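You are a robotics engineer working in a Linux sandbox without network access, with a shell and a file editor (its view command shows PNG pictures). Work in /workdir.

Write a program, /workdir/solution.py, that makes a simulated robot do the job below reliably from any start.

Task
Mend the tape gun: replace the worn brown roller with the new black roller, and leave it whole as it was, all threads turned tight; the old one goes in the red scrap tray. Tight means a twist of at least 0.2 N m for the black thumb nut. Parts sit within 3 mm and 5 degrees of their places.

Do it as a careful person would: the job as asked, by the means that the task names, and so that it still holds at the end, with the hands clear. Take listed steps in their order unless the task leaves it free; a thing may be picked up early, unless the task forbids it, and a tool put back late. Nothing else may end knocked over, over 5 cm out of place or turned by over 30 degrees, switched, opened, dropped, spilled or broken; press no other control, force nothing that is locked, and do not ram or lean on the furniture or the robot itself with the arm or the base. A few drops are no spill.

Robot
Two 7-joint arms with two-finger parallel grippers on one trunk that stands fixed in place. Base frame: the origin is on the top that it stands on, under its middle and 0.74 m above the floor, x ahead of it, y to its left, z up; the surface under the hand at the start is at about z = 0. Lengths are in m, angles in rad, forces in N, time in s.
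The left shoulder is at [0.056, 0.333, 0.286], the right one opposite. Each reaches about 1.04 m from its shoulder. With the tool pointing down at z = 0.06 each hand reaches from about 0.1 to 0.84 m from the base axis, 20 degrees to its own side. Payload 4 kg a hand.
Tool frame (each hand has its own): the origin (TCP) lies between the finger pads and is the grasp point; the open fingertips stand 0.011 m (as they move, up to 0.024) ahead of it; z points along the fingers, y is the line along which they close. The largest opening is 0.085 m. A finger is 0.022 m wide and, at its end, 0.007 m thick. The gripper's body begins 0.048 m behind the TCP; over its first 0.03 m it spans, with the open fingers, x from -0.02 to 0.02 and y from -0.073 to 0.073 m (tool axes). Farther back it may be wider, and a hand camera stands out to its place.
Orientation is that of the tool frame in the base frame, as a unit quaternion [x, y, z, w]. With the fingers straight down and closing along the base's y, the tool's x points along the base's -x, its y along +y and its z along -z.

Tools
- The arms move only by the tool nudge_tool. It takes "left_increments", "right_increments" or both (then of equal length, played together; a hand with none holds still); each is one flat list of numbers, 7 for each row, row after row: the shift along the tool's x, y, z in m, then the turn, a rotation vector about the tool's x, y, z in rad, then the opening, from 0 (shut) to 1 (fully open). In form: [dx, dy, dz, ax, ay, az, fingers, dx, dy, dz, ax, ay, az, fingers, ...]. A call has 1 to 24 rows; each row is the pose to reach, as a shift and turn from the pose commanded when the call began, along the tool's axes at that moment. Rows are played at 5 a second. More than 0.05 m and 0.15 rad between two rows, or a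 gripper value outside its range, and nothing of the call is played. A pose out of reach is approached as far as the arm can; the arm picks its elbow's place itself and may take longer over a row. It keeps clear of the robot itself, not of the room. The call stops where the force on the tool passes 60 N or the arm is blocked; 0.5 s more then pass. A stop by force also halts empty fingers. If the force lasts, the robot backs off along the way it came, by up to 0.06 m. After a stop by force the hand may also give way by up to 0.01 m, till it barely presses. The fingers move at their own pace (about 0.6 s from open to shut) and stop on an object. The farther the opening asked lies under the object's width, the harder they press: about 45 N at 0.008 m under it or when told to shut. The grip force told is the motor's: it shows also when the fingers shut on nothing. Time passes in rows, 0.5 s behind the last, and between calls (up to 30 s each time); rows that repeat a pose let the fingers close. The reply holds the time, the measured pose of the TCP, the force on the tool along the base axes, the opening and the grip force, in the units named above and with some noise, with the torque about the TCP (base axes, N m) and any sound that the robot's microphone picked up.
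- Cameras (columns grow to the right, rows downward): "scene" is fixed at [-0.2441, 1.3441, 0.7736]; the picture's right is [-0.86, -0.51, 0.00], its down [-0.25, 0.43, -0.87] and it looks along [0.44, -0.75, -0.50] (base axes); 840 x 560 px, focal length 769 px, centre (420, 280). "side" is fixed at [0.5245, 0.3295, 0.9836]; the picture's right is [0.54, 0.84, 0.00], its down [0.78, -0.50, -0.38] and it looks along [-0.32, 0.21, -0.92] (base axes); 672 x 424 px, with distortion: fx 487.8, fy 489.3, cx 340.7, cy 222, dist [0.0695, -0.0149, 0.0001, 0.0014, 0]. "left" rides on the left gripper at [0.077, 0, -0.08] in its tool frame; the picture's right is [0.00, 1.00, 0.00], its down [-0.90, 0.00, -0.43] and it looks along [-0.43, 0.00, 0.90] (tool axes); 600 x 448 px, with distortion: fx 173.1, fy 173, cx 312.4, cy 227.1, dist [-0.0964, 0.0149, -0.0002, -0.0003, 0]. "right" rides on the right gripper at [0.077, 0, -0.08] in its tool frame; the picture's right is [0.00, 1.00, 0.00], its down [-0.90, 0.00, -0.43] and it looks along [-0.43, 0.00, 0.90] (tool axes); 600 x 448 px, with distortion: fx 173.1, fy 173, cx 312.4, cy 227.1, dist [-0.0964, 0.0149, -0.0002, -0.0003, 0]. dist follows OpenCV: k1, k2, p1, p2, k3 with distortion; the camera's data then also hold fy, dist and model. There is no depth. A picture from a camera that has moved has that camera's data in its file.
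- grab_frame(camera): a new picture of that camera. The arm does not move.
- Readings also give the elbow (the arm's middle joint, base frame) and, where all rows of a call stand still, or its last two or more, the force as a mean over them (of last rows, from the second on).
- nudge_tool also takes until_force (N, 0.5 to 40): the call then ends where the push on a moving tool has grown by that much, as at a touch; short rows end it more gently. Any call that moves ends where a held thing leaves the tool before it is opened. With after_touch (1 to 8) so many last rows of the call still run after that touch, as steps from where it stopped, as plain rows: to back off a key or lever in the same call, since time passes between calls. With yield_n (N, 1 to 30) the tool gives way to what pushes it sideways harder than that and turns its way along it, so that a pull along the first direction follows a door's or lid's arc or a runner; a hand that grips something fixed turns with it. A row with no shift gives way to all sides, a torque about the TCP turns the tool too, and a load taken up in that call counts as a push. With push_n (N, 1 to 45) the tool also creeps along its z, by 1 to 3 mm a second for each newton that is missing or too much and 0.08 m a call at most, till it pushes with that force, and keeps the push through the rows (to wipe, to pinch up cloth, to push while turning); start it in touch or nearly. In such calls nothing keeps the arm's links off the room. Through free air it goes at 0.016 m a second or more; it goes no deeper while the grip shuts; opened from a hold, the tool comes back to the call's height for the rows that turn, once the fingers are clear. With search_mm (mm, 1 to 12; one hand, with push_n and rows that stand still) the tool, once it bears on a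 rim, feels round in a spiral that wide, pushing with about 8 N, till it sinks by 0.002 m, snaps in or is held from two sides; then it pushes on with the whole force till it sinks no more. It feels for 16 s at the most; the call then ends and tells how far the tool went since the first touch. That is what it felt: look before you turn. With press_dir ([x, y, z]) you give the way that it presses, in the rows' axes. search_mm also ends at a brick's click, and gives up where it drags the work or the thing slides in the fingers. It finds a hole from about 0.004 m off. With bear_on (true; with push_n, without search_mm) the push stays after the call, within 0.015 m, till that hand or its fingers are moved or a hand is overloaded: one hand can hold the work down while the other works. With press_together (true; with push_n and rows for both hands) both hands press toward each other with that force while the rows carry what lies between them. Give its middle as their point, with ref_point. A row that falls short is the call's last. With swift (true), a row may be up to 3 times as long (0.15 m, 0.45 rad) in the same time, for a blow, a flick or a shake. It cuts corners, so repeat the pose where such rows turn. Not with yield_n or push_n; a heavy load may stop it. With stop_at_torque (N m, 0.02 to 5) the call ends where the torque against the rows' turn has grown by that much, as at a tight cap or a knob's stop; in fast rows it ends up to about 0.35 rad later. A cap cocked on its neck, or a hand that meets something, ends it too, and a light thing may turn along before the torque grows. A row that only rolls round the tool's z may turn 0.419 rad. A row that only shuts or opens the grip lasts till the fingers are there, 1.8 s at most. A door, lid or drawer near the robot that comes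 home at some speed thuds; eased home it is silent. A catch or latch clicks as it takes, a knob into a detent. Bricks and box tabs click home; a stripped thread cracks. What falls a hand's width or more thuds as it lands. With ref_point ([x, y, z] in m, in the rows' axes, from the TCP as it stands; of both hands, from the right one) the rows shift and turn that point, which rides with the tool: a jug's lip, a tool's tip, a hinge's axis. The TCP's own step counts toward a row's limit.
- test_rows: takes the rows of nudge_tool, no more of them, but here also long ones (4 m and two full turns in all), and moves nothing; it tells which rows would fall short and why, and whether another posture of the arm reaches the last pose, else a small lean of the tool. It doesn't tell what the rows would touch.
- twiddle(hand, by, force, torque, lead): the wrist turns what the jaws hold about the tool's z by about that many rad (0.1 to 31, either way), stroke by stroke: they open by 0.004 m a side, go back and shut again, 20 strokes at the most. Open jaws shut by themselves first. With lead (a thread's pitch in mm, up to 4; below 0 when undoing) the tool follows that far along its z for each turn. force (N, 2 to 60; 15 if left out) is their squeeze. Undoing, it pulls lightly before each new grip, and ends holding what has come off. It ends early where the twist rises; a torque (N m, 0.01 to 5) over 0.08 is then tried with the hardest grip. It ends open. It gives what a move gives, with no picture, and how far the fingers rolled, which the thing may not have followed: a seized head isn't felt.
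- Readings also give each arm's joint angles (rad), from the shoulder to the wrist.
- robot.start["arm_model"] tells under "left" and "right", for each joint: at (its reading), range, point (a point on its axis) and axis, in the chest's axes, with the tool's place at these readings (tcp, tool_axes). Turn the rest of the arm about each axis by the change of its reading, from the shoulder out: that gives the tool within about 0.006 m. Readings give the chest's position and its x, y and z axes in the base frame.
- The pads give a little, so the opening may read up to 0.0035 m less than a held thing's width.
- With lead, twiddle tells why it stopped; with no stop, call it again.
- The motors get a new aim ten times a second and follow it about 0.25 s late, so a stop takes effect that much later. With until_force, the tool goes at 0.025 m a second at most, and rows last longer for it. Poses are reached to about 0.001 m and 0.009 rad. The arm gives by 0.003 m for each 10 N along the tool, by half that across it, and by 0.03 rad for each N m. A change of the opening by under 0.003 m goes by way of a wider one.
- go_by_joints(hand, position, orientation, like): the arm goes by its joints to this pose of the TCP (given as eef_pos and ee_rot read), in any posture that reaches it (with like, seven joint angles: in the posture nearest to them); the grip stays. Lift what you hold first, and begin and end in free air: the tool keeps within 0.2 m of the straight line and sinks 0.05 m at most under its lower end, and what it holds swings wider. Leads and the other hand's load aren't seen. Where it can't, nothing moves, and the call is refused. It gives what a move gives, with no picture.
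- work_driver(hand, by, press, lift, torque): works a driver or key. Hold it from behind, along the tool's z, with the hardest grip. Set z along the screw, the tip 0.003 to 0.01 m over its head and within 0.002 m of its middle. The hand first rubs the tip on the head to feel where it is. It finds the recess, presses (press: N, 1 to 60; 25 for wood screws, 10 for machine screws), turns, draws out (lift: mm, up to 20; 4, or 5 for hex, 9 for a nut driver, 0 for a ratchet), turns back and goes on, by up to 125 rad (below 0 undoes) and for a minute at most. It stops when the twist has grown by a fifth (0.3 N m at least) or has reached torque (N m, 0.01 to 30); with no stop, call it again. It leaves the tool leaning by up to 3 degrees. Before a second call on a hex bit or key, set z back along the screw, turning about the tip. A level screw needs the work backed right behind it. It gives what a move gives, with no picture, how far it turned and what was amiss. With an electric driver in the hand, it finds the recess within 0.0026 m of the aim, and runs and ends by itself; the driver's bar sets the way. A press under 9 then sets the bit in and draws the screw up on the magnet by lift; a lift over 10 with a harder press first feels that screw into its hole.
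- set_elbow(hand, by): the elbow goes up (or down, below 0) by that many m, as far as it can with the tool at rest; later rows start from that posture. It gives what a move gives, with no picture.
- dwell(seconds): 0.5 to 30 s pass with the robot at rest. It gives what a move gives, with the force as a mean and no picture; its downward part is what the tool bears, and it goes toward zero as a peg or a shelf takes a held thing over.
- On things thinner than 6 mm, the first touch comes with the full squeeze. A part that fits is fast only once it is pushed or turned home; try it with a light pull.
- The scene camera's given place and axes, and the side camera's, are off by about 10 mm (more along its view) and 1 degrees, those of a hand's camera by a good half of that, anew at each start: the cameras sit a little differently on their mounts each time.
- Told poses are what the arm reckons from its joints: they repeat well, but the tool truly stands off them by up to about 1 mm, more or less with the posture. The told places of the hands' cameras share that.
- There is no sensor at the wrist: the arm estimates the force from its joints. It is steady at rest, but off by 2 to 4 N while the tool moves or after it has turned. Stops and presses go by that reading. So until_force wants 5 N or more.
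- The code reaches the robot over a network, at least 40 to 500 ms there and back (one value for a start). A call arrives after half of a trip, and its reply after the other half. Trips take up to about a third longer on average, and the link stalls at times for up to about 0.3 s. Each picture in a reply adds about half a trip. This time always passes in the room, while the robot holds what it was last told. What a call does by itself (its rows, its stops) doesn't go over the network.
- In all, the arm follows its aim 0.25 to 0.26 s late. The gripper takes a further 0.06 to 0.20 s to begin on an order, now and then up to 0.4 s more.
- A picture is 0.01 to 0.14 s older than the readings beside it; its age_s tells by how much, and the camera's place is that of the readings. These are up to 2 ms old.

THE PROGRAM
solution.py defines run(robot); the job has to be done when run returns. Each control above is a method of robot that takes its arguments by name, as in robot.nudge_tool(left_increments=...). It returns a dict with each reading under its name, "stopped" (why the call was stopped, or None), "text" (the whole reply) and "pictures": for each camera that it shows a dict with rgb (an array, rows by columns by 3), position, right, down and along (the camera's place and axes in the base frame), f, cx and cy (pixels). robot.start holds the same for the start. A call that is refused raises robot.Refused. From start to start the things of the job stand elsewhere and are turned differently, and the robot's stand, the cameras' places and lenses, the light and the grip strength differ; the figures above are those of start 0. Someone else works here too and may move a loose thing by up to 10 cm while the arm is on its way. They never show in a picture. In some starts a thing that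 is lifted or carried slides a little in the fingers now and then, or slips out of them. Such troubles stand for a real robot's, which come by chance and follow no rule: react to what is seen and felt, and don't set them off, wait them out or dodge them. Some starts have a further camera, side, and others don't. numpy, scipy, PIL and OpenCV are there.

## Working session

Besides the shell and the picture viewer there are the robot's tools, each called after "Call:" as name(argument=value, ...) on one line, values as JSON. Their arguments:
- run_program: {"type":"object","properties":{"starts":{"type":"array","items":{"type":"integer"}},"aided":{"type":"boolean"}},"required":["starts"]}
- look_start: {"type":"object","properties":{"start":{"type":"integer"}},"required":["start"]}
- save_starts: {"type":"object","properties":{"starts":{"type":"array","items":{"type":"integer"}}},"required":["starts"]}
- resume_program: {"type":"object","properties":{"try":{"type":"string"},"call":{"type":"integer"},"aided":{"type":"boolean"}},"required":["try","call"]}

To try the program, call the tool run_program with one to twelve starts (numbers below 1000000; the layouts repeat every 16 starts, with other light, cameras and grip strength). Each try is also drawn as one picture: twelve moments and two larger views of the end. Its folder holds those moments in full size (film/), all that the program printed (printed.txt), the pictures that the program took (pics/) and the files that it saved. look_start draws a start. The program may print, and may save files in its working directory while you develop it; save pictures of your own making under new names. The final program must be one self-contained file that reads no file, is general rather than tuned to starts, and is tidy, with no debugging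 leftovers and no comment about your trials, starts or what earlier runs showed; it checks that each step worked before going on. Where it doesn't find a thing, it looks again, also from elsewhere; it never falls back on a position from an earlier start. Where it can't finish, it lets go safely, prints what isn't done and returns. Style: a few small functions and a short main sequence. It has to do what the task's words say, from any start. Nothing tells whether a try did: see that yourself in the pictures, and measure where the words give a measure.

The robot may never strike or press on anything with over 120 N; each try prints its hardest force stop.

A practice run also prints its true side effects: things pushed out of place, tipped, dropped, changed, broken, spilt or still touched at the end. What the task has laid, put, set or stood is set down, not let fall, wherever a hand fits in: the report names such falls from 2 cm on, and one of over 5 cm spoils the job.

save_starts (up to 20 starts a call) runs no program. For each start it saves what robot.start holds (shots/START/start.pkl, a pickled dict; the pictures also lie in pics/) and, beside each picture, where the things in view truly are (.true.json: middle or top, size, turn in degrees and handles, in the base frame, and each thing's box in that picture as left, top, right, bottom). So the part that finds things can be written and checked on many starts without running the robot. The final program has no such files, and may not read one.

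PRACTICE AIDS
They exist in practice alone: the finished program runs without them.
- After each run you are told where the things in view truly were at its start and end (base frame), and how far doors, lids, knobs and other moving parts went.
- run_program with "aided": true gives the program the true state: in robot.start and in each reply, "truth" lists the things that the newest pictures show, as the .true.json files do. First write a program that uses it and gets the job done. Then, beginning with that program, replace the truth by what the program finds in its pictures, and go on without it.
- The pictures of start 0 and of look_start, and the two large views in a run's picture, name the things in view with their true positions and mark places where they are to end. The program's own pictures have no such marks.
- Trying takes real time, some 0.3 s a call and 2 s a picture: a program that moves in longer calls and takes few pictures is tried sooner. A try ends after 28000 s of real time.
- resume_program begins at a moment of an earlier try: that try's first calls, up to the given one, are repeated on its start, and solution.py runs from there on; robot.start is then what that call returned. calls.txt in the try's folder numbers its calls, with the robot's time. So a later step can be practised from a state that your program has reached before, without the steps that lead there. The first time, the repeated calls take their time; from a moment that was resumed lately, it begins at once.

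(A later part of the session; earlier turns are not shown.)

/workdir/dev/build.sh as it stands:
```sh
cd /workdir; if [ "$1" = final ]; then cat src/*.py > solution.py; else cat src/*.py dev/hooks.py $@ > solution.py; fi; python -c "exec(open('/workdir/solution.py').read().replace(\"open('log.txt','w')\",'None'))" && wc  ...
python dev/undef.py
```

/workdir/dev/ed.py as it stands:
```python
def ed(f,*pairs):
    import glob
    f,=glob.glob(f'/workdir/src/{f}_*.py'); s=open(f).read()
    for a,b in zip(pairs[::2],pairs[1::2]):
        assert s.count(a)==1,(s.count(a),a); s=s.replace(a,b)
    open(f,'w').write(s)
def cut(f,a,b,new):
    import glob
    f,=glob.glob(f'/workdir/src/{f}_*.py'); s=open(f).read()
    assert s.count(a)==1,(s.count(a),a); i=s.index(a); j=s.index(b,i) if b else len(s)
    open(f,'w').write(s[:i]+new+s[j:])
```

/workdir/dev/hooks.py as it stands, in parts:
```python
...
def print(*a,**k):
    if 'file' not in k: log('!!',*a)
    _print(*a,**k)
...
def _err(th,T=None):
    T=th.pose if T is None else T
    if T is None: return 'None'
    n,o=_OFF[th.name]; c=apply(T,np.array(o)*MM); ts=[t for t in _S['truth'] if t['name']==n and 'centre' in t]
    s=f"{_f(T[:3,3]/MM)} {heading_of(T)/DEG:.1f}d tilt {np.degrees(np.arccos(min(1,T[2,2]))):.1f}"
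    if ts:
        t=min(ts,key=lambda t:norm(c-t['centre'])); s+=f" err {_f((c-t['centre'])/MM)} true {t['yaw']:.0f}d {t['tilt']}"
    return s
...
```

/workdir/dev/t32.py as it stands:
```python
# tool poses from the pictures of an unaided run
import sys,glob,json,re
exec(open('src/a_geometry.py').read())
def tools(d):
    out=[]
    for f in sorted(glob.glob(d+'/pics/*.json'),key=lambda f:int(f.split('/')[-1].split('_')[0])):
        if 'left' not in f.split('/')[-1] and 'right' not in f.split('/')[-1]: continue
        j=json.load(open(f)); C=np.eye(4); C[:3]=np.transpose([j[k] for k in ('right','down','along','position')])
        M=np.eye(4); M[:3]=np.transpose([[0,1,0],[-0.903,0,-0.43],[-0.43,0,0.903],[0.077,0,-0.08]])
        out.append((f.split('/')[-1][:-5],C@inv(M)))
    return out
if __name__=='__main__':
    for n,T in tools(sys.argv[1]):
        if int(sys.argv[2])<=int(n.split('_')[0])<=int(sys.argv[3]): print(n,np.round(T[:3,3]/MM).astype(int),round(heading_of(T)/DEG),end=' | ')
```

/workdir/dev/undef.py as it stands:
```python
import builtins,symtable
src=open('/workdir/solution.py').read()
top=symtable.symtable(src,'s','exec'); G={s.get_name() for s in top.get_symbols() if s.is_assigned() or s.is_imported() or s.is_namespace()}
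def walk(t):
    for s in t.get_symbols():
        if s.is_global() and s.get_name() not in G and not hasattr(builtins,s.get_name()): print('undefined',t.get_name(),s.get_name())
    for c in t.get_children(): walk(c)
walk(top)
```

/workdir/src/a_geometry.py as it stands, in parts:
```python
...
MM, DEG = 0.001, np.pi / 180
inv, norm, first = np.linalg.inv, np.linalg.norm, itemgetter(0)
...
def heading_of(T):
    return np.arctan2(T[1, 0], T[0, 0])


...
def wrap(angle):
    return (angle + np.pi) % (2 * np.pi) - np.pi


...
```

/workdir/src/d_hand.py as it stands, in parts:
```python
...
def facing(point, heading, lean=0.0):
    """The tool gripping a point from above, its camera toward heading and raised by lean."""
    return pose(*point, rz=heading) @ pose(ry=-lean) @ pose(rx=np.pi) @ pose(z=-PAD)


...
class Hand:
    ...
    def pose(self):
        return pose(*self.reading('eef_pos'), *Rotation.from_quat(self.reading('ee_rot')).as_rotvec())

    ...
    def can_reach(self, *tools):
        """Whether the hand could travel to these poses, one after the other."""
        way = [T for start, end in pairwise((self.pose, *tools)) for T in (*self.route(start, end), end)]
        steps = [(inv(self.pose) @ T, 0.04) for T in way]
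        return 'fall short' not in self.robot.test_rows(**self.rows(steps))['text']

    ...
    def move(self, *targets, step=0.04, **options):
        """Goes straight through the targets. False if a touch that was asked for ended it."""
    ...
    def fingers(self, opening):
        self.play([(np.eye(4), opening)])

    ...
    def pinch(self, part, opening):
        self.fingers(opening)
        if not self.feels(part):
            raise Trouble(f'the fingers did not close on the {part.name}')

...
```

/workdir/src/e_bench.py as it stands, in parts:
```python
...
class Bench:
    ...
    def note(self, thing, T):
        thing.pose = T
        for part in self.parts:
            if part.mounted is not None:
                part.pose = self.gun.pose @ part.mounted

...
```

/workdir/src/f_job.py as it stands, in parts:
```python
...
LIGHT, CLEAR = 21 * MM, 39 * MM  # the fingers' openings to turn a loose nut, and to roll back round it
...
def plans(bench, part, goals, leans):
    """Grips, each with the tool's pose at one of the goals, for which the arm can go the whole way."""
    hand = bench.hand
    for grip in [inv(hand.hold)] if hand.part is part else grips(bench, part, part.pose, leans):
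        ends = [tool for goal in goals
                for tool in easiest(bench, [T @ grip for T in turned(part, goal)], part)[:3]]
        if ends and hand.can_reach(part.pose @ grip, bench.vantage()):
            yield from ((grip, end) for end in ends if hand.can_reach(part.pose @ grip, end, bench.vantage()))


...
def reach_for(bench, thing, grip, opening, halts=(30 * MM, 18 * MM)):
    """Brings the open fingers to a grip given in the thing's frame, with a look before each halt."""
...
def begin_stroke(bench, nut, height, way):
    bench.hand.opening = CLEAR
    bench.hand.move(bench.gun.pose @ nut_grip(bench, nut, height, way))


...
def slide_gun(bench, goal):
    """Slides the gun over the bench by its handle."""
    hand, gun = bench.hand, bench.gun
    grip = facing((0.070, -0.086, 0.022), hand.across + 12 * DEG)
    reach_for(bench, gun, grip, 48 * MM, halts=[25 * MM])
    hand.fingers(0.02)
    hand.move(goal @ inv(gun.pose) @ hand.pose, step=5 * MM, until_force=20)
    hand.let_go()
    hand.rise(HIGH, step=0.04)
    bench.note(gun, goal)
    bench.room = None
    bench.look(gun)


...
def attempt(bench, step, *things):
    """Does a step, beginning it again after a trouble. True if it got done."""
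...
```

```bash
cd /workdir; for s in 139 134; do echo == $s; python - <<EOF
import sys; sys.argv=['x']; __name__='m'
exec(open('dev/t32.py').read())
L=tools('runs/037_start$s')
last=None
for n,T in L[18:]:
    if last is None or norm((T-last)[:3,3])>0.012 or abs(wrap(heading_of(T)-heading_of(last)))>1.0 and int(n.split('_')[0])<780: print(n.split('_')[0],np.round(T[:3,3]/MM).astype(int),round(heading_of(T)/DEG),end=' | ')
    last=T
print()
EOF
done
```

```text
== 139
071 [214 163 150] -91 | 073 [213 164 118] -91 | 083 [213 164  89] -127 | 106 [213 164  85] -136 | 234 [216 171  98] -46 | 240 [140  19 148] -47 | 247 [141  19  86] -47 | 253 [269 277 331] -2 | 256 [262 -74 327] -1 | 260 [185 109 330] -1 | 262 [214  87 149] -91 | 264 [214  87 118] -91 | 273 [215  86  89] -127 | 294 [215  85  85] -136 | 399 [220  85  99] -43 | 405 [210   9 150] -43 | 411 [211  10  86] -43 | 418 [263 278 329] 2 | 421 [276 -72 327] 2 | 425 [190 107 330] 1 | 429 [218 126 149] -88 | 431 [217 127 115] -88 | 436 [219 126  94] -88 | 439 [159 -60 150] -88 | 445 [160 -62  93] -88 | 453 [262 278 329] 2 | 456 [275 -72 328] 2 | 459 [189 104 330] 3 | 463 [200 124 150] 2 | 465 [201 124  97] 2 | 470 [200 123  75] 2 | 473 [390  19 149] 2 | 480 [387  20 123] 2 | 486 [191 124 148] -58 | 488 [191 123  83] -58 | 493 [192 122  62] -58 | 496 [ 286 -147  148] -58 | 503 [ 288 -147  113] -58 | 509 [189 236 150] 90 | 511 [189 235  78] 90 | 516 [183 120 150] 17 | 518 [185 120 113] 17 | 526 [184 120 115] 18 | 533 [390  19 149] 3 | 535 [389  20  94] 2 | 540 [201 123 149] 2 | 552 [199 118  67] 3 | 556 [197 119 115] 2 | 562 [161 -61 149] -88 | 564 [159 -61  60] -88 | 569 [213 121 150] -88 | 571 [215 122 106] -87 | 579 [215 122 115] -87 | 585 [140  19 148] -91 | 588 [141  19  56] -92 | 593 [213 163 150] -87 | 595 [213 163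 103] -87 | 603 [212 162 114] -87 | 605 [213 163 150] -87 | 607 [212 163 121] -87 | 613 [212 163  90] -42 | 700 [211 161 115] -46 | 706 [211   8 149] -43 | 708 [211  10  56] -43 | 713 [210  75 149] -91 | 715 [212  75 100] -91 | 724 [211  75 115] -91 | 726 [212  75 150] -91 | 728 [212  76 121] -91 | 734 [211  75  90] -46 | 815 [210  71 114] -51 | 819 [219 153 150] -96 | 821 [219 154 119] -96 | 830 [219 153  89] -60 | 979 [220 154 115] -96 | 983 [201  71 150] -103 | 986 [202  71 118] -104 | 995 [202  71  88] -67 | 1146 [203  71 115] -112 | 1149 [252   4 149] -101 | 1156 [282  35 150] -79 | 
== 134
071 [359 264 147] 52 | 074 [359 263 116] 52 | 084 [361 260  86] 16 | 107 [361 259  83] 7 | 222 [352 261  96] 103 | 230 [245 131 146] 13 | 236 [245 132  84] 12 | 243 [459 316 326] -32 | 246 [270  24 327] -33 | 249 [299 218 326] -33 | 251 [311 188 148] 58 | 254 [310 188 116] 57 | 263 [313 186  86] 22 | 284 [314 187  83] 12 | 404 [302 193  96] 107 | 410 [365 362 147] 17 | 417 [365 362  83] 17 | 424 [444 333 327] -28 | 427 [279  25 326] -28 | 430 [292 218 327] -28 | 434 [327 230 147] 62 | 436 [326 231 113] 62 | 442 [326 231  91] 62 | 445 [311 435 146] 62 | 451 [313 437  89] 62 | 458 [444 332 327] -28 | 461 [278  25 328] -28 | 464 [293 219 327] -28 | 469 [311 230 147] -28 | 471 [312 230  95] -28 | 476 [312 230  73] -28 | 479 [255  37 148] -28 | 485 [253  38 123] -28 | 491 [303 235 148] -28 | 494 [302 234  81] -29 | 499 [303 235  59] -28 | 502 [111  91 147] -68 | 508 [110  91 112] -68 | 514 [480 465 146] 15 | 516 [478 467  77] 15 | 522 [303 234 148] -28 | 524 [304 235 112] -28 | 538 [252  38 146] -29 | 540 [253  39  91] -29 | 546 [312 231 147] -29 | 557 [311 231 112] -29 | 563 [312 435 148] 62 | 565 [313 435  58] 62 | 570 [324 232 147] 61 | 572 [325 232 104] 61 | 581 [326 231 112] 61 |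 587 [244 127 147] -33 | 589 [243 128  53] -32 | 594 [345 269 147] 61 | 596 [346 268  99] 61 | 602 [343 269  86] 61 | 606 [343 269 112] 61 | 609 [344 269 147] 62 | 611 [344 269 118] 62 | 617 [340 269  89] 107 | 704 [341 271 112] 103 | 710 [366 361 147] 17 | 712 [365 361  54] 17 | 717 [301 199 147] 58 | 719 [302 201 100] 59 | 727 [302 200 112] 59 | 729 [302 200 147] 58 | 731 [302 200 119] 58 | 737 [298 201  88] 104 | 824 [295 206 111] 97 | 828 [350 273 148] 53 | 830 [349 272 115] 53 | 839 [346 273  86] 89 | 988 [353 272 112] 52 | 992 [297 209 146] 47 | 994 [297 209 116] 47 | 1003 [294 211  85] 83 | 1181 [289 214 112] 66 | 1184 [289 130 147] 42 | 1191 [335 120 147] 65 | 
```

```bash
cd /workdir; python - <<'EOF'
exec(open('dev/ed.py').read())
ed('f', """    hand = bench.hand
    begin_stroke(bench, nut, nut.height, 0)
    hand.pinch(nut, LIGHT)
    hand.move(pose(*(home - nut.pose)[:2, 3]) @ hand.pose, step=2 * MM)
    hand.fingers(CLEAR)
""", """    hand, back = bench.hand, pose(*(home - nut.pose)[:2, 3])
    begin_stroke(bench, nut, nut.height, 0)
    hand.pinch(nut, LIGHT)
    hand.move(back @ hand.pose, step=2 * MM)
    hand.fingers(CLEAR)
    bench.note(bench.gun, back @ bench.gun.pose)
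""",
'''    """Slides the gun over the bench by its handle."""
    hand, gun = bench.hand, bench.gun
    grip = facing((0.070, -0.086, 0.022), hand.across + 12 * DEG)
    reach_for(bench, gun, grip, 48 * MM, halts=[25 * MM])
    hand.fingers(0.02)
''', '''    """Slides the gun over the bench by its handle or, if that is out of reach, by its cover's rib."""
    hand, gun, cover = bench.hand, bench.gun, bench.cover
    grip, opening = facing((0.070, -0.086, 0.022), hand.across + 12 * DEG), 48 * MM
    if cover.mounted is not None and not hand.can_reach(gun.pose @ grip):
        grip, opening = cover.seat @ facing(cover.grip, hand.across), cover.opening
    reach_for(bench, gun, grip, opening, halts=[25 * MM])
    hand.fingers(0)
''')
EOF
cat > /tmp/test_put.py <<'EOF'

def _run(robot):
    bench = Bench(robot)
    def misplace(bench):
        slide_gun(bench, pose(0.238, 0.535, rz=-15 * DEG))
    def further(bench):
        real = Hand.can_reach
        Hand.can_reach = lambda *a: False
        try: slide_gun(bench, pose(0.228, 0.5315, rz=-30 * DEG))
        finally: Hand.can_reach = real
    print(attempt(bench, misplace), attempt(bench, further), _err(bench.gun))
    print(attempt(bench, put_back, bench.gun), _err(bench.gun))
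    attempt(bench, withdraw)
EOF
sh dev/build.sh /tmp/test_put.py; awk 'length>110' src/*.py
```

```text
1375 solution.py
```

Call:
run_program(starts=[138], aided=true)

```text
start 138: the program ran to its end; ended at 162 s after 112 calls; force stops 0; side effects: none; picture: runs/038_start138/film.png
truly, at the start (base frame, m): orange tape gun middle [0.287, 0.47, 0.036], turned 1.0 degrees; new black roller middle [0.406, 0.624, 0.023], turned 14.0 degrees; blue guard middle [0.214, 0.504, 0.029], turned 1.0 degrees; orange side cover middle [0.219, 0.497, 0.063], turned 1.0 degrees; black thumb nut middle [0.229, 0.54, 0.065], turned 1.0 degrees; black thumb nut middle [0.231, 0.456, 0.065], turned 1.0 degrees; worn brown roller middle [0.204, 0.495, 0.027], turned 1.0 degrees; red scrap tray top [0.298, 0.248, 0.004], turned -66.0 degrees; green spares tray middle [0.235, 0.699, 0.011], turned -65.0 degrees; thermal printer middle [0.31, -0.075, 0.068], turned -90.0 degrees; red scrap tray middle [0.298, 0.248, 0.011], turned -66.0 degrees
truly, at the end (base frame, m): orange tape gun middle [0.286, 0.47, 0.036], turned 1.0 degrees; new black roller middle [0.406, 0.624, 0.023], turned 14.0 degrees; blue guard middle [0.213, 0.505, 0.029], turned 1.0 degrees; orange side cover middle [0.218, 0.498, 0.063], turned 1.0 degrees; black thumb nut middle [0.229, 0.54, 0.065], turned 1.0 degrees; black thumb nut middle [0.23, 0.456, 0.065], turned 1.0 degrees; worn brown roller middle [0.203, 0.496, 0.027], turned 1.0 degrees; red scrap tray top [0.298, 0.248, 0.004], turned -66.0 degrees; small computer middle [0.295, -0.4, 0.036], turned -90.0 degrees; green spares tray middle [0.235, 0.699, 0.011], turned -65.0 degrees; thermal printer middle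 [0.31, -0.075, 0.068], turned -90.0 degrees; tape gun leaflet middle [0.56, 0.41, 0.133], turned -89.0 degrees; red scrap tray middle [0.298, 0.248, 0.011], turned -66.0 degrees; postal scale middle [0.3, -0.565, 0.04], turned -90.0 degrees
True True (226.9 531.4 0.0) -30.1d tilt 0.0 err (-1.2 1.0 0.0) true -30d 0
True (228.7 498.9 0.0) 0.8d tilt 0.0 err (-0.8 0.6 0.0) true 1d 0
```

```bash
cd /workdir; tail -n 60 runs/038_start138/log.txt | grep -v -E "MOVED (blue|black|worn|orange side)" | cut -c1-220
```

```text
[0 0s] STEP misplace rt 0
[4 0s]  USE left (236.4 502.4 0.0) 0.0d tilt 0.0 err (5.5 3.3 0.0) true 1d 0
[14 46s]   p5 fit tape gun xyc 0.88 (227.6 501.0 0.0) 1.7d tilt 0.0 err (-2.4 3.6 0.0) true 1d 0 
[14 46s]   p5 fit tape gun xyc 0.87 (227.6 501.0 0.0) 1.7d tilt 0.0 err (-2.4 3.6 0.0) true 1d 0 
[14 46s]   p5 fit tape gun xyc 0.88 (227.7 501.0 0.0) 1.7d tilt 0.0 err (-2.4 3.6 0.0) true 1d 0 
[14 46s]   p5 fit tape gun xyc 0.87 (227.7 501.0 0.0) 1.7d tilt 0.0 err (-2.4 3.6 0.0) true 1d 0 
[14 46s]   p5 fit tape gun xyc 0.40 (272.3 430.3 0.0) 49.6d tilt 0.0 err (43.9 -15.8 0.0) true 1d 0 
[14 46s]   p5 fit tape gun xyc 0.87 (227.6 501.0 0.0) 1.7d tilt 0.0 err (-2.4 3.6 0.0) true 1d 0 
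[18 56s]   p6 fit tape gun xyc 0.96 (230.0 497.4 0.0) 1.5d tilt 0.0 err (-0.1 -0.2 0.0) true 1d 0 mount (2.76 2.55 -6.27 0.52 0.24 0.08)
[21 60s]   p7 fit tape gun xyc 0.96 (230.0 497.5 0.0) 1.4d tilt 0.0 err (-0.2 -0.2 0.0) true 1d 0 mount (2.34 1.92 -6.05 0.42 0.26 0.20)
[24 63s]   p8 fit tape gun xyc 0.96 (229.9 497.7 0.0) 1.2d tilt 0.0 err (-0.4 -0.2 0.0) true 1d 0 mount (3.43 1.66 -6.19 0.38 0.05 0.24)
[27 67s]   p9 fit tape gun xyc 0.96 (229.7 497.8 0.0) 1.3d tilt 0.0 err (-0.5 -0.0 0.0) true 1d 0 mount (3.43 2.32 -5.91 0.49 0.02 0.23)
[30 71s]   p10 fit tape gun xyc 0.97 (229.7 497.9 0.0) 1.2d tilt 0.0 err (-0.6 0.1 0.0) true 1d 0 mount (3.06 2.34 -5.87 0.50 0.06 0.26)
[33 75s]   p11 fit tape gun xyc 0.96 (229.7 498.0 0.0) 1.2d tilt 0.0 err (-0.5 0.1 0.0) true 1d 0 mount (3.04 2.39 -5.81 0.51 0.06 0.27)
[50 91s]   p16 fit new roller xy 1.00 (405.8 624.3 0.0) 0.0d tilt 0.0 err (-0.2 0.3 0.0) true 14d 0 
[57 96s]   p18 fit red scrap tray xyc 1.00 (297.0 249.4 0.0) 114.4d tilt 0.0 
[57 96s]   p18 fit red scrap tray xyc 1.00 (297.0 249.5 0.0) 114.4d tilt 0.0 
[68 106s]  SLIDE (10.0 20.0)
[71 110s]   p22 fit tape gun xyc 1.00 (229.7 497.8 0.0) 1.3d tilt 0.0 err (-0.6 -0.0 0.0) true 1d 0 
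[75 118s]    MOVED orange tape gun [0.297, 0.49, 0.036] 1.0 0 by 23
[78 120s]   p23 fit tape gun xyc 1.00 (240.1 518.6 0.0) 0.5d tilt 0.0 err (-0.6 -0.1 0.0) true 1d 0 
[78 120s]  SLIDE (-2.1 16.4)
[81 122s]   p24 fit tape gun xyc 1.00 (240.0 518.7 0.0) 0.5d tilt 0.0 err (-0.7 0.0 0.0) true 1d 0 
[85 130s]    MOVED orange tape gun [0.285, 0.491, 0.036] -16.0 0 by 12
[88 133s]   p25 fit tape gun xyc 1.00 (238.4 534.6 0.0) -15.6d tilt 0.0 err (-0.5 0.5 0.0) true -16d 0 
[88 133s] STEP further rt 202
[90 134s]  SLIDE (-10.4 -3.1)
[92 136s]   p26 fit tape gun xyc 1.00 (238.1 534.9 0.0) -15.8d tilt 0.0 err (-0.8 0.7 0.0) true -16d 0 
[96 142s]    MOVED orange tape gun [0.262, 0.477, 0.036] -30.0 0 by 26
[99 145s]   p27 fit tape gun xyc 1.00 (226.9 531.4 0.0) -30.1d tilt 0.0 err (-1.2 1.0 0.0) true -30d 0 
[99 145s] !! True True (226.9 531.4 0.0) -30.1d tilt 0.0 err (-1.2 1.0 0.0) true -30d 0
[99 145s] STEP put_back tape gun rt 217
[100 146s]  SLIDE (2.9 -33.4)
[101 146s]    test left hand would fall short: row 4 (row 4: joint 4 at its end (1 is at the shoulder); short by 0.055 m and 0.0 rad; no clear postur
[103 148s]   p28 fit tape gun xyc 1.00 (226.9 531.1 0.0) -30.1d tilt 0.0 err (-1.1 0.8 0.0) true -30d 0 
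[107 154s]    MOVED orange tape gun [0.286, 0.47, 0.036] 1.0 0 by 26
[110 157s]   p29 fit tape gun xyc 1.00 (228.7 498.9 0.0) 0.8d tilt 0.0 err (-0.8 0.6 0.0) true 1d 0 
[110 157s] !! True (228.7 498.9 0.0) 0.8d tilt 0.0 err (-0.8 0.6 0.0) true 1d 0
[110 157s] STEP withdraw rt 238
[112 162s] END rt 242
```

```bash
cd /workdir; sh dev/build.sh final; cp solution.py sol_final_039.py; diff sol_final_037.py solution.py
```

```text
1281 solution.py
1009c1009
<     hand = bench.hand
---
>     hand, back = bench.hand, pose(*(home - nut.pose)[:2, 3])
1012c1012
<     hand.move(pose(*(home - nut.pose)[:2, 3]) @ hand.pose, step=2 * MM)
---
>     hand.move(back @ hand.pose, step=2 * MM)
1013a1014
>     bench.note(bench.gun, back @ bench.gun.pose)
1061,1065c1062,1068
<     """Slides the gun over the bench by its handle."""
<     hand, gun = bench.hand, bench.gun
<     grip = facing((0.070, -0.086, 0.022), hand.across + 12 * DEG)
<     reach_for(bench, gun, grip, 48 * MM, halts=[25 * MM])
<     hand.fingers(0.02)
---
>     """Slides the gun over the bench by its handle or, if that is out of reach, by its cover's rib."""
>     hand, gun, cover = bench.hand, bench.gun, bench.cover
>     grip, opening = facing((0.070, -0.086, 0.022), hand.across + 12 * DEG), 48 * MM
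>     if cover.mounted is not None and not hand.can_reach(gun.pose @ grip):
>         grip, opening = cover.seat @ facing(cover.grip, hand.across), cover.opening
>     reach_for(bench, gun, grip, opening, halts=[25 * MM])
>     hand.fingers(0)
```

Call:
run_program(starts=[146,147,148,149,150,151,152,153,154,155,156,157], aided=false)

```text
start 146: the program ran to its end; ended at 1320 s after 1111 calls; force stops 0; side effects: none; picture: runs/039_start146/film.png
truly, at the start (base frame, m): orange tape gun middle [0.19, 0.078, 0.036], turned -5.0 degrees; new black roller middle [0.144, 0.261, 0.023], turned 107.0 degrees; blue guard middle [0.121, 0.119, 0.029], turned -5.0 degrees; orange side cover middle [0.125, 0.112, 0.063], turned -5.0 degrees; black thumb nut middle [0.14, 0.153, 0.065], turned -5.0 degrees; black thumb nut middle [0.133, 0.069, 0.065], turned -5.0 degrees; red scrap tray top [0.288, -0.172, 0.004], turned -88.0 degrees; tape gun leaflet middle [0.557, 0.091, 0.133], turned -84.0 degrees; red scrap tray middle [0.288, -0.172, 0.011], turned -88.0 degrees; green spares tray middle [0.264, 0.33, 0.011], turned -92.0 degrees
truly, at the end (base frame, m): orange tape gun middle [0.191, 0.078, 0.036], turned -5.0 degrees; new black roller middle [0.112, 0.113, 0.027], turned 146.0 degrees; blue guard middle [0.122, 0.12, 0.029], turned -5.0 degrees; orange side cover middle [0.127, 0.112, 0.063], turned -6.0 degrees; black thumb nut middle [0.142, 0.154, 0.065], turned -15.0 degrees; black thumb nut middle [0.134, 0.07, 0.065], turned -19.0 degrees; worn brown roller middle [0.287, -0.171, 0.027], turned -26.0 degrees; red scrap tray top [0.288, -0.172, 0.004], turned -88.0 degrees; green spares tray middle [0.264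, 0.33, 0.011], turned -92.0 degrees; red scrap tray middle [0.288, -0.172, 0.011], turned -88.0 degrees

start 147: the program ran to its end; ended at 1325 s after 1108 calls; force stops 0; side effects: none; picture: runs/039_start147/film.png
truly, at the start (base frame, m): orange tape gun middle [0.283, 0.228, 0.036], turned -5.0 degrees; new black roller middle [0.275, 0.444, 0.023], turned -133.0 degrees; blue guard middle [0.214, 0.269, 0.029], turned -5.0 degrees; orange side cover middle [0.219, 0.262, 0.063], turned -5.0 degrees; black thumb nut middle [0.233, 0.303, 0.065], turned -5.0 degrees; black thumb nut middle [0.226, 0.219, 0.065], turned -5.0 degrees; worn brown roller middle [0.204, 0.261, 0.027], turned -5.0 degrees; red scrap tray top [0.195, 0.022, 0.004], turned -86.0 degrees; tape gun leaflet middle [0.523, 0.245, 0.133], turned -90.0 degrees; red scrap tray middle [0.195, 0.022, 0.011], turned -86.0 degrees; green spares tray middle [0.176, 0.444, 0.011], turned -102.0 degrees
truly, at the end (base frame, m): orange tape gun middle [0.284, 0.227, 0.036], turned -6.0 degrees; new black roller middle [0.205, 0.262, 0.027], turned -124.0 degrees; blue guard middle [0.216, 0.27, 0.029], turned -6.0 degrees; orange side cover middle [0.22, 0.263, 0.063], turned -6.0 degrees; black thumb nut middle [0.236, 0.304, 0.065], turned -13.0 degrees; black thumb nut middle [0.227, 0.22, 0.065], turned -21.0 degrees; worn brown roller middle [0.196, 0.022, 0.027], turned -9.0 degrees; red scrap tray top [0.195, 0.022, 0.004], turned -86.0 degrees; tape gun leaflet middle [0.523, 0.245, 0.133], turned -90.0 degrees; green spares tray middle [0.176, 0.444, 0.011], turned -102.0 degrees; red scrap tray middle [0.195, 0.022, 0.011], turned -86.0 degrees
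put_on: the blue guard was not seen where it had been

start 148: the program ran to its end; ended at 1299 s after 1145 calls; force stops 0; side effects: none; picture: runs/039_start148/film.png
truly, at the start (base frame, m): orange tape gun middle [0.315, -0.115, 0.036], turned -10.0 degrees; new black roller middle [0.115, -0.055, 0.023], turned 86.0 degrees; blue guard middle [0.25, -0.067, 0.029], turned -10.0 degrees; orange side cover middle [0.254, -0.075, 0.063], turned -10.0 degrees; black thumb nut middle [0.272, -0.035, 0.065], turned -10.0 degrees; black thumb nut middle [0.258, -0.118, 0.065], turned -10.0 degrees; worn brown roller middle [0.239, -0.074, 0.027], turned -10.0 degrees; red scrap tray top [0.218, -0.354, 0.004], turned -63.0 degrees; tape gun leaflet middle [0.563, -0.114, 0.133], turned -86.0 degrees; thermal printer middle [0.31, -0.675, 0.068], turned -90.0 degrees; red scrap tray middle [0.218, -0.354, 0.011], turned -63.0 degrees
truly, at the end (base frame, m): orange tape gun middle [0.315, -0.114, 0.036], turned -11.0 degrees; new black roller middle [0.239, -0.072, 0.027], turned 77.0 degrees; blue guard middle [0.251, -0.066, 0.029], turned -11.0 degrees; orange side cover middle [0.254, -0.073, 0.063], turned -11.0 degrees; black thumb nut middle [0.273, -0.034, 0.065], turned -21.0 degrees; black thumb nut middle [0.258, -0.116, 0.065], turned -30.0 degrees; worn brown roller middle [0.219, -0.354, 0.027], turned -121.0 degrees; red scrap tray top [0.218, -0.354, 0.004], turned -63.0 degrees; tape gun leaflet middle [0.563, -0.114, 0.133], turned -86.0 degrees; green spares tray middle [0.21, 0.092, 0.011], turned -83.0 degrees; red scrap tray middle [0.218, -0.354, 0.011], turned -63.0 degrees
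put_on: the new roller was not seen where it had been

start 149: the program ran to its end; ended at 1496 s after 1172 calls; force stops 0; side effects: none; picture: runs/039_start149/film.png
truly, at the start (base frame, m): orange tape gun middle [0.234, 0.241, 0.036], turned 0.0 degrees; new black roller middle [0.344, 0.392, 0.023], turned -18.0 degrees; blue guard middle [0.161, 0.276, 0.029], turned 0.0 degrees; orange side cover middle [0.166, 0.27, 0.063], turned 0.0 degrees; black thumb nut middle [0.177, 0.312, 0.065], turned 0.0 degrees; black thumb nut middle [0.178, 0.228, 0.065], turned 0.0 degrees; worn brown roller middle [0.151, 0.268, 0.027], turned 0.0 degrees; red scrap tray top [0.179, 0.004, 0.004], turned -129.0 degrees; tape gun leaflet middle [0.493, 0.316, 0.133], turned -93.0 degrees; red scrap tray middle [0.179, 0.004, 0.011], turned -129.0 degrees; green spares tray middle [0.177, 0.462, 0.011], turned -64.0 degrees; thermal printer middle [0.26, -0.325, 0.068], turned -90.0 degrees
truly, at the end (base frame, m): orange tape gun middle [0.234, 0.242, 0.036], turned 0.0 degrees; new black roller middle [0.151, 0.269, 0.027], turned -18.0 degrees; blue guard middle [0.162, 0.277, 0.029], turned 0.0 degrees; orange side cover middle [0.166, 0.271, 0.063], turned 0.0 degrees; black thumb nut middle [0.178, 0.313, 0.065], turned -6.0 degrees; black thumb nut middle [0.178, 0.229, 0.065], turned -22.0 degrees; worn brown roller middle [0.179, 0.003, 0.027], turned -8.0 degrees; red scrap tray top [0.179, 0.004, 0.004], turned -129.0 degrees; tape gun leaflet middle [0.493, 0.316, 0.133], turned -93.0 degrees; green spares tray middle [0.177, 0.462, 0.011], turned -64.0 degrees; red scrap tray middle [0.179, 0.004, 0.011], turned -129.0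 degrees

start 150: the program ran to its end; ended at 1498 s after 1108 calls; force stops 0; side effects: none; picture: runs/039_start150/film.png
truly, at the start (base frame, m): orange tape gun middle [0.357, 0.168, 0.036], turned -37.0 degrees; new black roller middle [0.473, 0.466, 0.023], turned -71.0 degrees; blue guard middle [0.322, 0.24, 0.029], turned -37.0 degrees; orange side cover middle [0.322, 0.232, 0.063], turned -37.0 degrees; black thumb nut middle [0.356, 0.259, 0.065], turned -37.0 degrees; black thumb nut middle [0.305, 0.192, 0.065], turned -37.0 degrees; worn brown roller middle [0.309, 0.239, 0.027], turned -37.0 degrees; red scrap tray top [0.109, 0.095, 0.004], turned -159.0 degrees; tape gun leaflet middle [0.534, -0.021, 0.133], turned -134.0 degrees; red scrap tray middle [0.109, 0.095, 0.011], turned -159.0 degrees; green spares tray middle [0.508, 0.379, 0.011], turned -145.0 degrees
truly, at the end (base frame, m): orange tape gun middle [0.357, 0.168, 0.036], turned -38.0 degrees; new black roller middle [0.309, 0.241, 0.027], turned -124.0 degrees; blue guard middle [0.322, 0.241, 0.029], turned -38.0 degrees; orange side cover middle [0.322, 0.232, 0.063], turned -37.0 degrees; black thumb nut middle [0.357, 0.259, 0.065], turned -5.0 degrees; black thumb nut middle [0.305, 0.192, 0.065], turned -60.0 degrees; worn brown roller middle [0.108, 0.095, 0.027], turned -68.0 degrees; red scrap tray top [0.109, 0.095, 0.004], turned -159.0 degrees; tape gun leaflet middle [0.534, -0.021, 0.133], turned -134.0 degrees; green spares tray middle [0.508, 0.379, 0.011], turned -145.0 degrees; red scrap tray middle [0.109, 0.095, 0.011], turned -159.0 degrees

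start 151: the program ran to its end; ended at 1653 s after 1182 calls; force stops 0; side effects: none; picture: runs/039_start151/film.png
truly, at the start (base frame, m): orange tape gun middle [0.234, 0.171, 0.036], turned -5.0 degrees; new black roller middle [0.386, 0.324, 0.023], turned 98.0 degrees; blue guard middle [0.165, 0.213, 0.029], turned -5.0 degrees; orange side cover middle [0.17, 0.206, 0.063], turned -5.0 degrees; black thumb nut middle [0.184, 0.247, 0.065], turned -5.0 degrees; black thumb nut middle [0.177, 0.163, 0.065], turned -5.0 degrees; worn brown roller middle [0.155, 0.205, 0.027], turned -5.0 degrees; red scrap tray top [0.219, -0.036, 0.004], turned -94.0 degrees; green spares tray middle [0.256, 0.394, 0.011], turned -96.0 degrees; tape gun leaflet middle [0.604, 0.228, 0.133], turned -86.0 degrees; red scrap tray middle [0.219, -0.036, 0.011], turned -94.0 degrees
truly, at the end (base frame, m): orange tape gun middle [0.237, 0.172, 0.036], turned -6.0 degrees; new black roller middle [0.157, 0.207, 0.027], turned 122.0 degrees; blue guard middle [0.168, 0.214, 0.029], turned -5.0 degrees; orange side cover middle [0.172, 0.207, 0.063], turned -6.0 degrees; black thumb nut middle [0.188, 0.248, 0.065], turned -13.0 degrees; black thumb nut middle [0.18, 0.164, 0.065], turned -20.0 degrees; worn brown roller middle [0.219, -0.036, 0.027], turned -4.0 degrees; red scrap tray top [0.219, -0.036, 0.004], turned -94.0 degrees; green spares tray middle [0.256, 0.394, 0.011], turned -96.0 degrees; red scrap tray middle [0.219, -0.036, 0.011], turned -94.0 degrees

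start 152: the program ran to its end; ended at 1626 s after 1109 calls; force stops 0; side effects: none; picture: runs/039_start152/film.png
truly, at the start (base frame, m): orange tape gun middle [0.247, 0.275, 0.036], turned 1.0 degrees; new black roller middle [0.268, 0.464, 0.027], turned 70.0 degrees; blue guard middle [0.174, 0.31, 0.029], turned 1.0 degrees; orange side cover middle [0.179, 0.303, 0.063], turned 1.0 degrees; black thumb nut middle [0.19, 0.346, 0.065], turned 1.0 degrees; black thumb nut middle [0.191, 0.262, 0.065], turned 1.0 degrees; worn brown roller middle [0.165, 0.301, 0.027], turned 1.0 degrees; red scrap tray top [0.214, 0.063, 0.004], turned -105.0 degrees; tape gun leaflet middle [0.575, 0.356, 0.133], turned -86.0 degrees; red scrap tray middle [0.214, 0.063, 0.011], turned -105.0 degrees; green spares tray middle [0.251, 0.492, 0.011], turned -105.0 degrees; thermal printer middle [0.31, -0.275, 0.068], turned -90.0 degrees
truly, at the end (base frame, m): orange tape gun middle [0.247, 0.276, 0.036], turned 0.0 degrees; new black roller middle [0.165, 0.303, 0.027], turned 86.0 degrees; blue guard middle [0.175, 0.311, 0.029], turned 0.0 degrees; orange side cover middle [0.179, 0.305, 0.063], turned 0.0 degrees; black thumb nut middle [0.191, 0.347, 0.065], turned -6.0 degrees; black thumb nut middle [0.191, 0.263, 0.065], turned -14.0 degrees; worn brown roller middle [0.214, 0.063, 0.027], turned 0.0 degrees; red scrap tray top [0.214, 0.063, 0.004], turned -105.0 degrees; red scrap tray middle [0.214, 0.063, 0.011], turned -105.0 degrees; green spares tray middle [0.251, 0.492, 0.011], turned -105.0 degrees; tape gun leaflet middle [0.575, 0.356, 0.133], turned -86.0 degrees

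start 153: the program ran to its end; ended at 1323 s after 1114 calls; force stops 0; side effects: none; picture: runs/039_start153/film.png
truly, at the start (base frame, m): orange tape gun middle [0.214, 0.076, 0.036], turned -9.0 degrees; new black roller middle [0.188, 0.264, 0.023], turned 147.0 degrees; blue guard middle [0.148, 0.123, 0.029], turned -9.0 degrees; orange side cover middle [0.152, 0.115, 0.063], turned -9.0 degrees; black thumb nut middle [0.17, 0.155, 0.065], turned -9.0 degrees; black thumb nut middle [0.156, 0.072, 0.065], turned -9.0 degrees; worn brown roller middle [0.137, 0.116, 0.027], turned -9.0 degrees; red scrap tray top [0.292, -0.167, 0.004], turned -83.0 degrees; tape gun leaflet middle [0.486, 0.092, 0.133], turned -86.0 degrees; red scrap tray middle [0.292, -0.167, 0.011], turned -83.0 degrees; green spares tray middle [0.309, 0.297, 0.011], turned -89.0 degrees
truly, at the end (base frame, m): orange tape gun middle [0.214, 0.076, 0.036], turned -10.0 degrees; new black roller middle [0.138, 0.117, 0.027], turned 137.0 degrees; blue guard middle [0.15, 0.123, 0.029], turned -10.0 degrees; orange side cover middle [0.153, 0.116, 0.063], turned -10.0 degrees; black thumb nut middle [0.171, 0.156, 0.065], turned -21.0 degrees; black thumb nut middle [0.157, 0.073, 0.065], turned -28.0 degrees; worn brown roller middle [0.291, -0.166, 0.027], turned -37.0 degrees; red scrap tray top [0.292, -0.167, 0.004], turned -83.0 degrees; tape gun leaflet middle [0.486, 0.092, 0.133], turned -86.0 degrees; green spares tray middle [0.309, 0.297, 0.011], turned -89.0 degrees; red scrap tray middle [0.292, -0.167, 0.011], turned -83.0 degrees

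start 154: the program ran to its end; ended at 1343 s after 1201 calls; force stops 0; side effects: none; picture: runs/039_start154/film.png
truly, at the start (base frame, m): orange tape gun middle [0.286, 0.47, 0.036], turned 1.0 degrees; new black roller middle [0.406, 0.624, 0.023], turned 14.0 degrees; blue guard middle [0.214, 0.504, 0.029], turned 1.0 degrees; orange side cover middle [0.219, 0.497, 0.063], turned 1.0 degrees; black thumb nut middle [0.229, 0.54, 0.065], turned 1.0 degrees; black thumb nut middle [0.231, 0.456, 0.065], turned 1.0 degrees; worn brown roller middle [0.204, 0.495, 0.027], turned 1.0 degrees; red scrap tray top [0.297, 0.248, 0.004], turned -66.0 degrees; thermal printer middle [0.31, -0.075, 0.068], turned -90.0 degrees; green spares tray middle [0.235, 0.699, 0.011], turned -65.0 degrees; red scrap tray middle [0.297, 0.248, 0.011], turned -66.0 degrees; green plug middle [0.14, -0.161, 0.005], turned 0.0 degrees
truly, at the end (base frame, m): orange tape gun middle [0.288, 0.47, 0.036], turned 1.0 degrees; new black roller middle [0.206, 0.496, 0.027], turned 47.0 degrees; blue guard middle [0.215, 0.505, 0.029], turned 1.0 degrees; orange side cover middle [0.22, 0.499, 0.063], turned 0.0 degrees; black thumb nut middle [0.231, 0.541, 0.065], turned -14.0 degrees; black thumb nut middle [0.232, 0.457, 0.065], turned -12.0 degrees; worn brown roller middle [0.299, 0.249, 0.027], turned -81.0 degrees; red scrap tray top [0.297, 0.248, 0.004], turned -66.0 degrees; small computer middle [0.295, -0.4, 0.036], turned -90.0 degrees; green spares tray middle [0.235, 0.699, 0.011], turned -65.0 degrees; tape gun leaflet middle [0.56, 0.41, 0.133], turned -89.0 degrees; thermal printer middle [0.31, -0.075, 0.068], turned -90.0 degrees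; red scrap tray middle [0.297, 0.248, 0.011], turned -66.0 degrees; postal scale middle [0.3, -0.565, 0.04], turned -90.0 degrees

start 155: the program ran to its end; ended at 1542 s after 1137 calls; force stops 0; side effects: none; picture: runs/039_start155/film.png
truly, at the start (base frame, m): orange tape gun middle [0.269, 0.093, 0.036], turned -1.0 degrees; new black roller middle [0.189, 0.244, 0.023], turned -141.0 degrees; blue guard middle [0.197, 0.129, 0.029], turned -1.0 degrees; orange side cover middle [0.202, 0.123, 0.063], turned -1.0 degrees; black thumb nut middle [0.213, 0.165, 0.065], turned -1.0 degrees; black thumb nut middle [0.212, 0.081, 0.065], turned -1.0 degrees; worn brown roller middle [0.187, 0.121, 0.027], turned -1.0 degrees; red scrap tray top [0.288, -0.147, 0.004], turned -58.0 degrees; tape gun leaflet middle [0.591, 0.179, 0.133], turned -79.0 degrees; green spares tray middle [0.307, 0.295, 0.011], turned -98.0 degrees; red scrap tray middle [0.288, -0.147, 0.011], turned -58.0 degrees
truly, at the end (base frame, m): orange tape gun middle [0.27, 0.093, 0.036], turned -2.0 degrees; new black roller middle [0.188, 0.122, 0.027], turned -143.0 degrees; blue guard middle [0.199, 0.131, 0.029], turned -1.0 degrees; orange side cover middle [0.203, 0.124, 0.063], turned -2.0 degrees; black thumb nut middle [0.216, 0.165, 0.065], turned -25.0 degrees; black thumb nut middle [0.213, 0.081, 0.065], turned -9.0 degrees; worn brown roller middle [0.288, -0.147, 0.027], turned -28.0 degrees; red scrap tray top [0.288, -0.147, 0.004], turned -58.0 degrees; green spares tray middle [0.307, 0.295, 0.011], turned -98.0 degrees; tape gun leaflet middle [0.591, 0.179, 0.133], turned -79.0 degrees; red scrap tray middle [0.288, -0.147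, 0.011], turned -58.0 degrees

start 156: the program ran to its end; ended at 1401 s after 1147 calls; force stops 0; side effects: none; picture: runs/039_start156/film.png
truly, at the start (base frame, m): orange tape gun middle [0.312, 0.21, 0.036], turned -52.0 degrees; new black roller middle [0.335, 0.397, 0.023], turned 65.0 degrees; blue guard middle [0.296, 0.289, 0.029], turned -52.0 degrees; orange side cover middle [0.294, 0.281, 0.063], turned -52.0 degrees; black thumb nut middle [0.334, 0.298, 0.065], turned -52.0 degrees; black thumb nut middle [0.268, 0.247, 0.065], turned -52.0 degrees; worn brown roller middle [0.284, 0.292, 0.027], turned -52.0 degrees; red scrap tray top [0.138, 0.087, 0.004], turned -111.0 degrees; tape gun leaflet middle [0.566, 0.05, 0.133], turned -153.0 degrees; green spares tray middle [0.478, 0.371, 0.011], turned -151.0 degrees; red scrap tray middle [0.138, 0.087, 0.011], turned -111.0 degrees
truly, at the end (base frame, m): orange tape gun middle [0.312, 0.21, 0.036], turned -53.0 degrees; new black roller middle [0.285, 0.292, 0.027], turned 57.0 degrees; blue guard middle [0.298, 0.289, 0.029], turned -53.0 degrees; orange side cover middle [0.295, 0.281, 0.063], turned -54.0 degrees; black thumb nut middle [0.336, 0.298, 0.065], turned -58.0 degrees; black thumb nut middle [0.269, 0.247, 0.065], turned -67.0 degrees; worn brown roller middle [0.138, 0.087, 0.027], turned -36.0 degrees; red scrap tray top [0.138, 0.087, 0.004], turned -111.0 degrees; tape gun leaflet middle [0.566, 0.05, 0.133], turned -153.0 degrees; red scrap tray middle [0.138, 0.087, 0.011], turned -111.0 degrees; green spares tray middle [0.478, 0.371, 0.011], turned -151.0 degrees

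start 157: the program ran to its end; ended at 1258 s after 1122 calls; force stops 0; side effects: none; picture: runs/039_start157/film.png
truly, at the start (base frame, m): orange tape gun middle [0.285, 0.073, 0.036], turned -4.0 degrees; new black roller middle [0.323, 0.405, 0.023], turned -39.0 degrees; blue guard middle [0.216, 0.114, 0.029], turned -4.0 degrees; orange side cover middle [0.22, 0.107, 0.063], turned -4.0 degrees; black thumb nut middle [0.234, 0.148, 0.065], turned -4.0 degrees; black thumb nut middle [0.228, 0.064, 0.065], turned -4.0 degrees; worn brown roller middle [0.205, 0.106, 0.027], turned -4.0 degrees; red scrap tray top [0.291, -0.146, 0.004], turned -109.0 degrees; tape gun leaflet middle [0.563, 0.019, 0.133], turned -88.0 degrees; red scrap tray middle [0.291, -0.146, 0.011], turned -109.0 degrees; green spares tray middle [0.249, 0.274, 0.011], turned -88.0 degrees
truly, at the end (base frame, m): orange tape gun middle [0.286, 0.073, 0.036], turned -5.0 degrees; new black roller middle [0.207, 0.108, 0.027], turned -120.0 degrees; blue guard middle [0.218, 0.115, 0.029], turned -5.0 degrees; orange side cover middle [0.222, 0.108, 0.063], turned -5.0 degrees; black thumb nut middle [0.237, 0.149, 0.065], turned -18.0 degrees; black thumb nut middle [0.229, 0.065, 0.065], turned -24.0 degrees; worn brown roller middle [0.291, -0.147, 0.027], turned 11.0 degrees; red scrap tray top [0.291, -0.146, 0.004], turned -109.0 degrees; thermal printer middle [0.31, -0.475, 0.068], turned -90.0 degrees; green spares tray middle [0.249, 0.274, 0.011], turned -88.0 degrees; tape gun leaflet middle [0.563, 0.019, 0.133], turned -88.0 degrees; red scrap tray middle [0.291, -0.146, 0.011], turned -109.0 degrees
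set_aside: the side cover slipped out of the fingers
```

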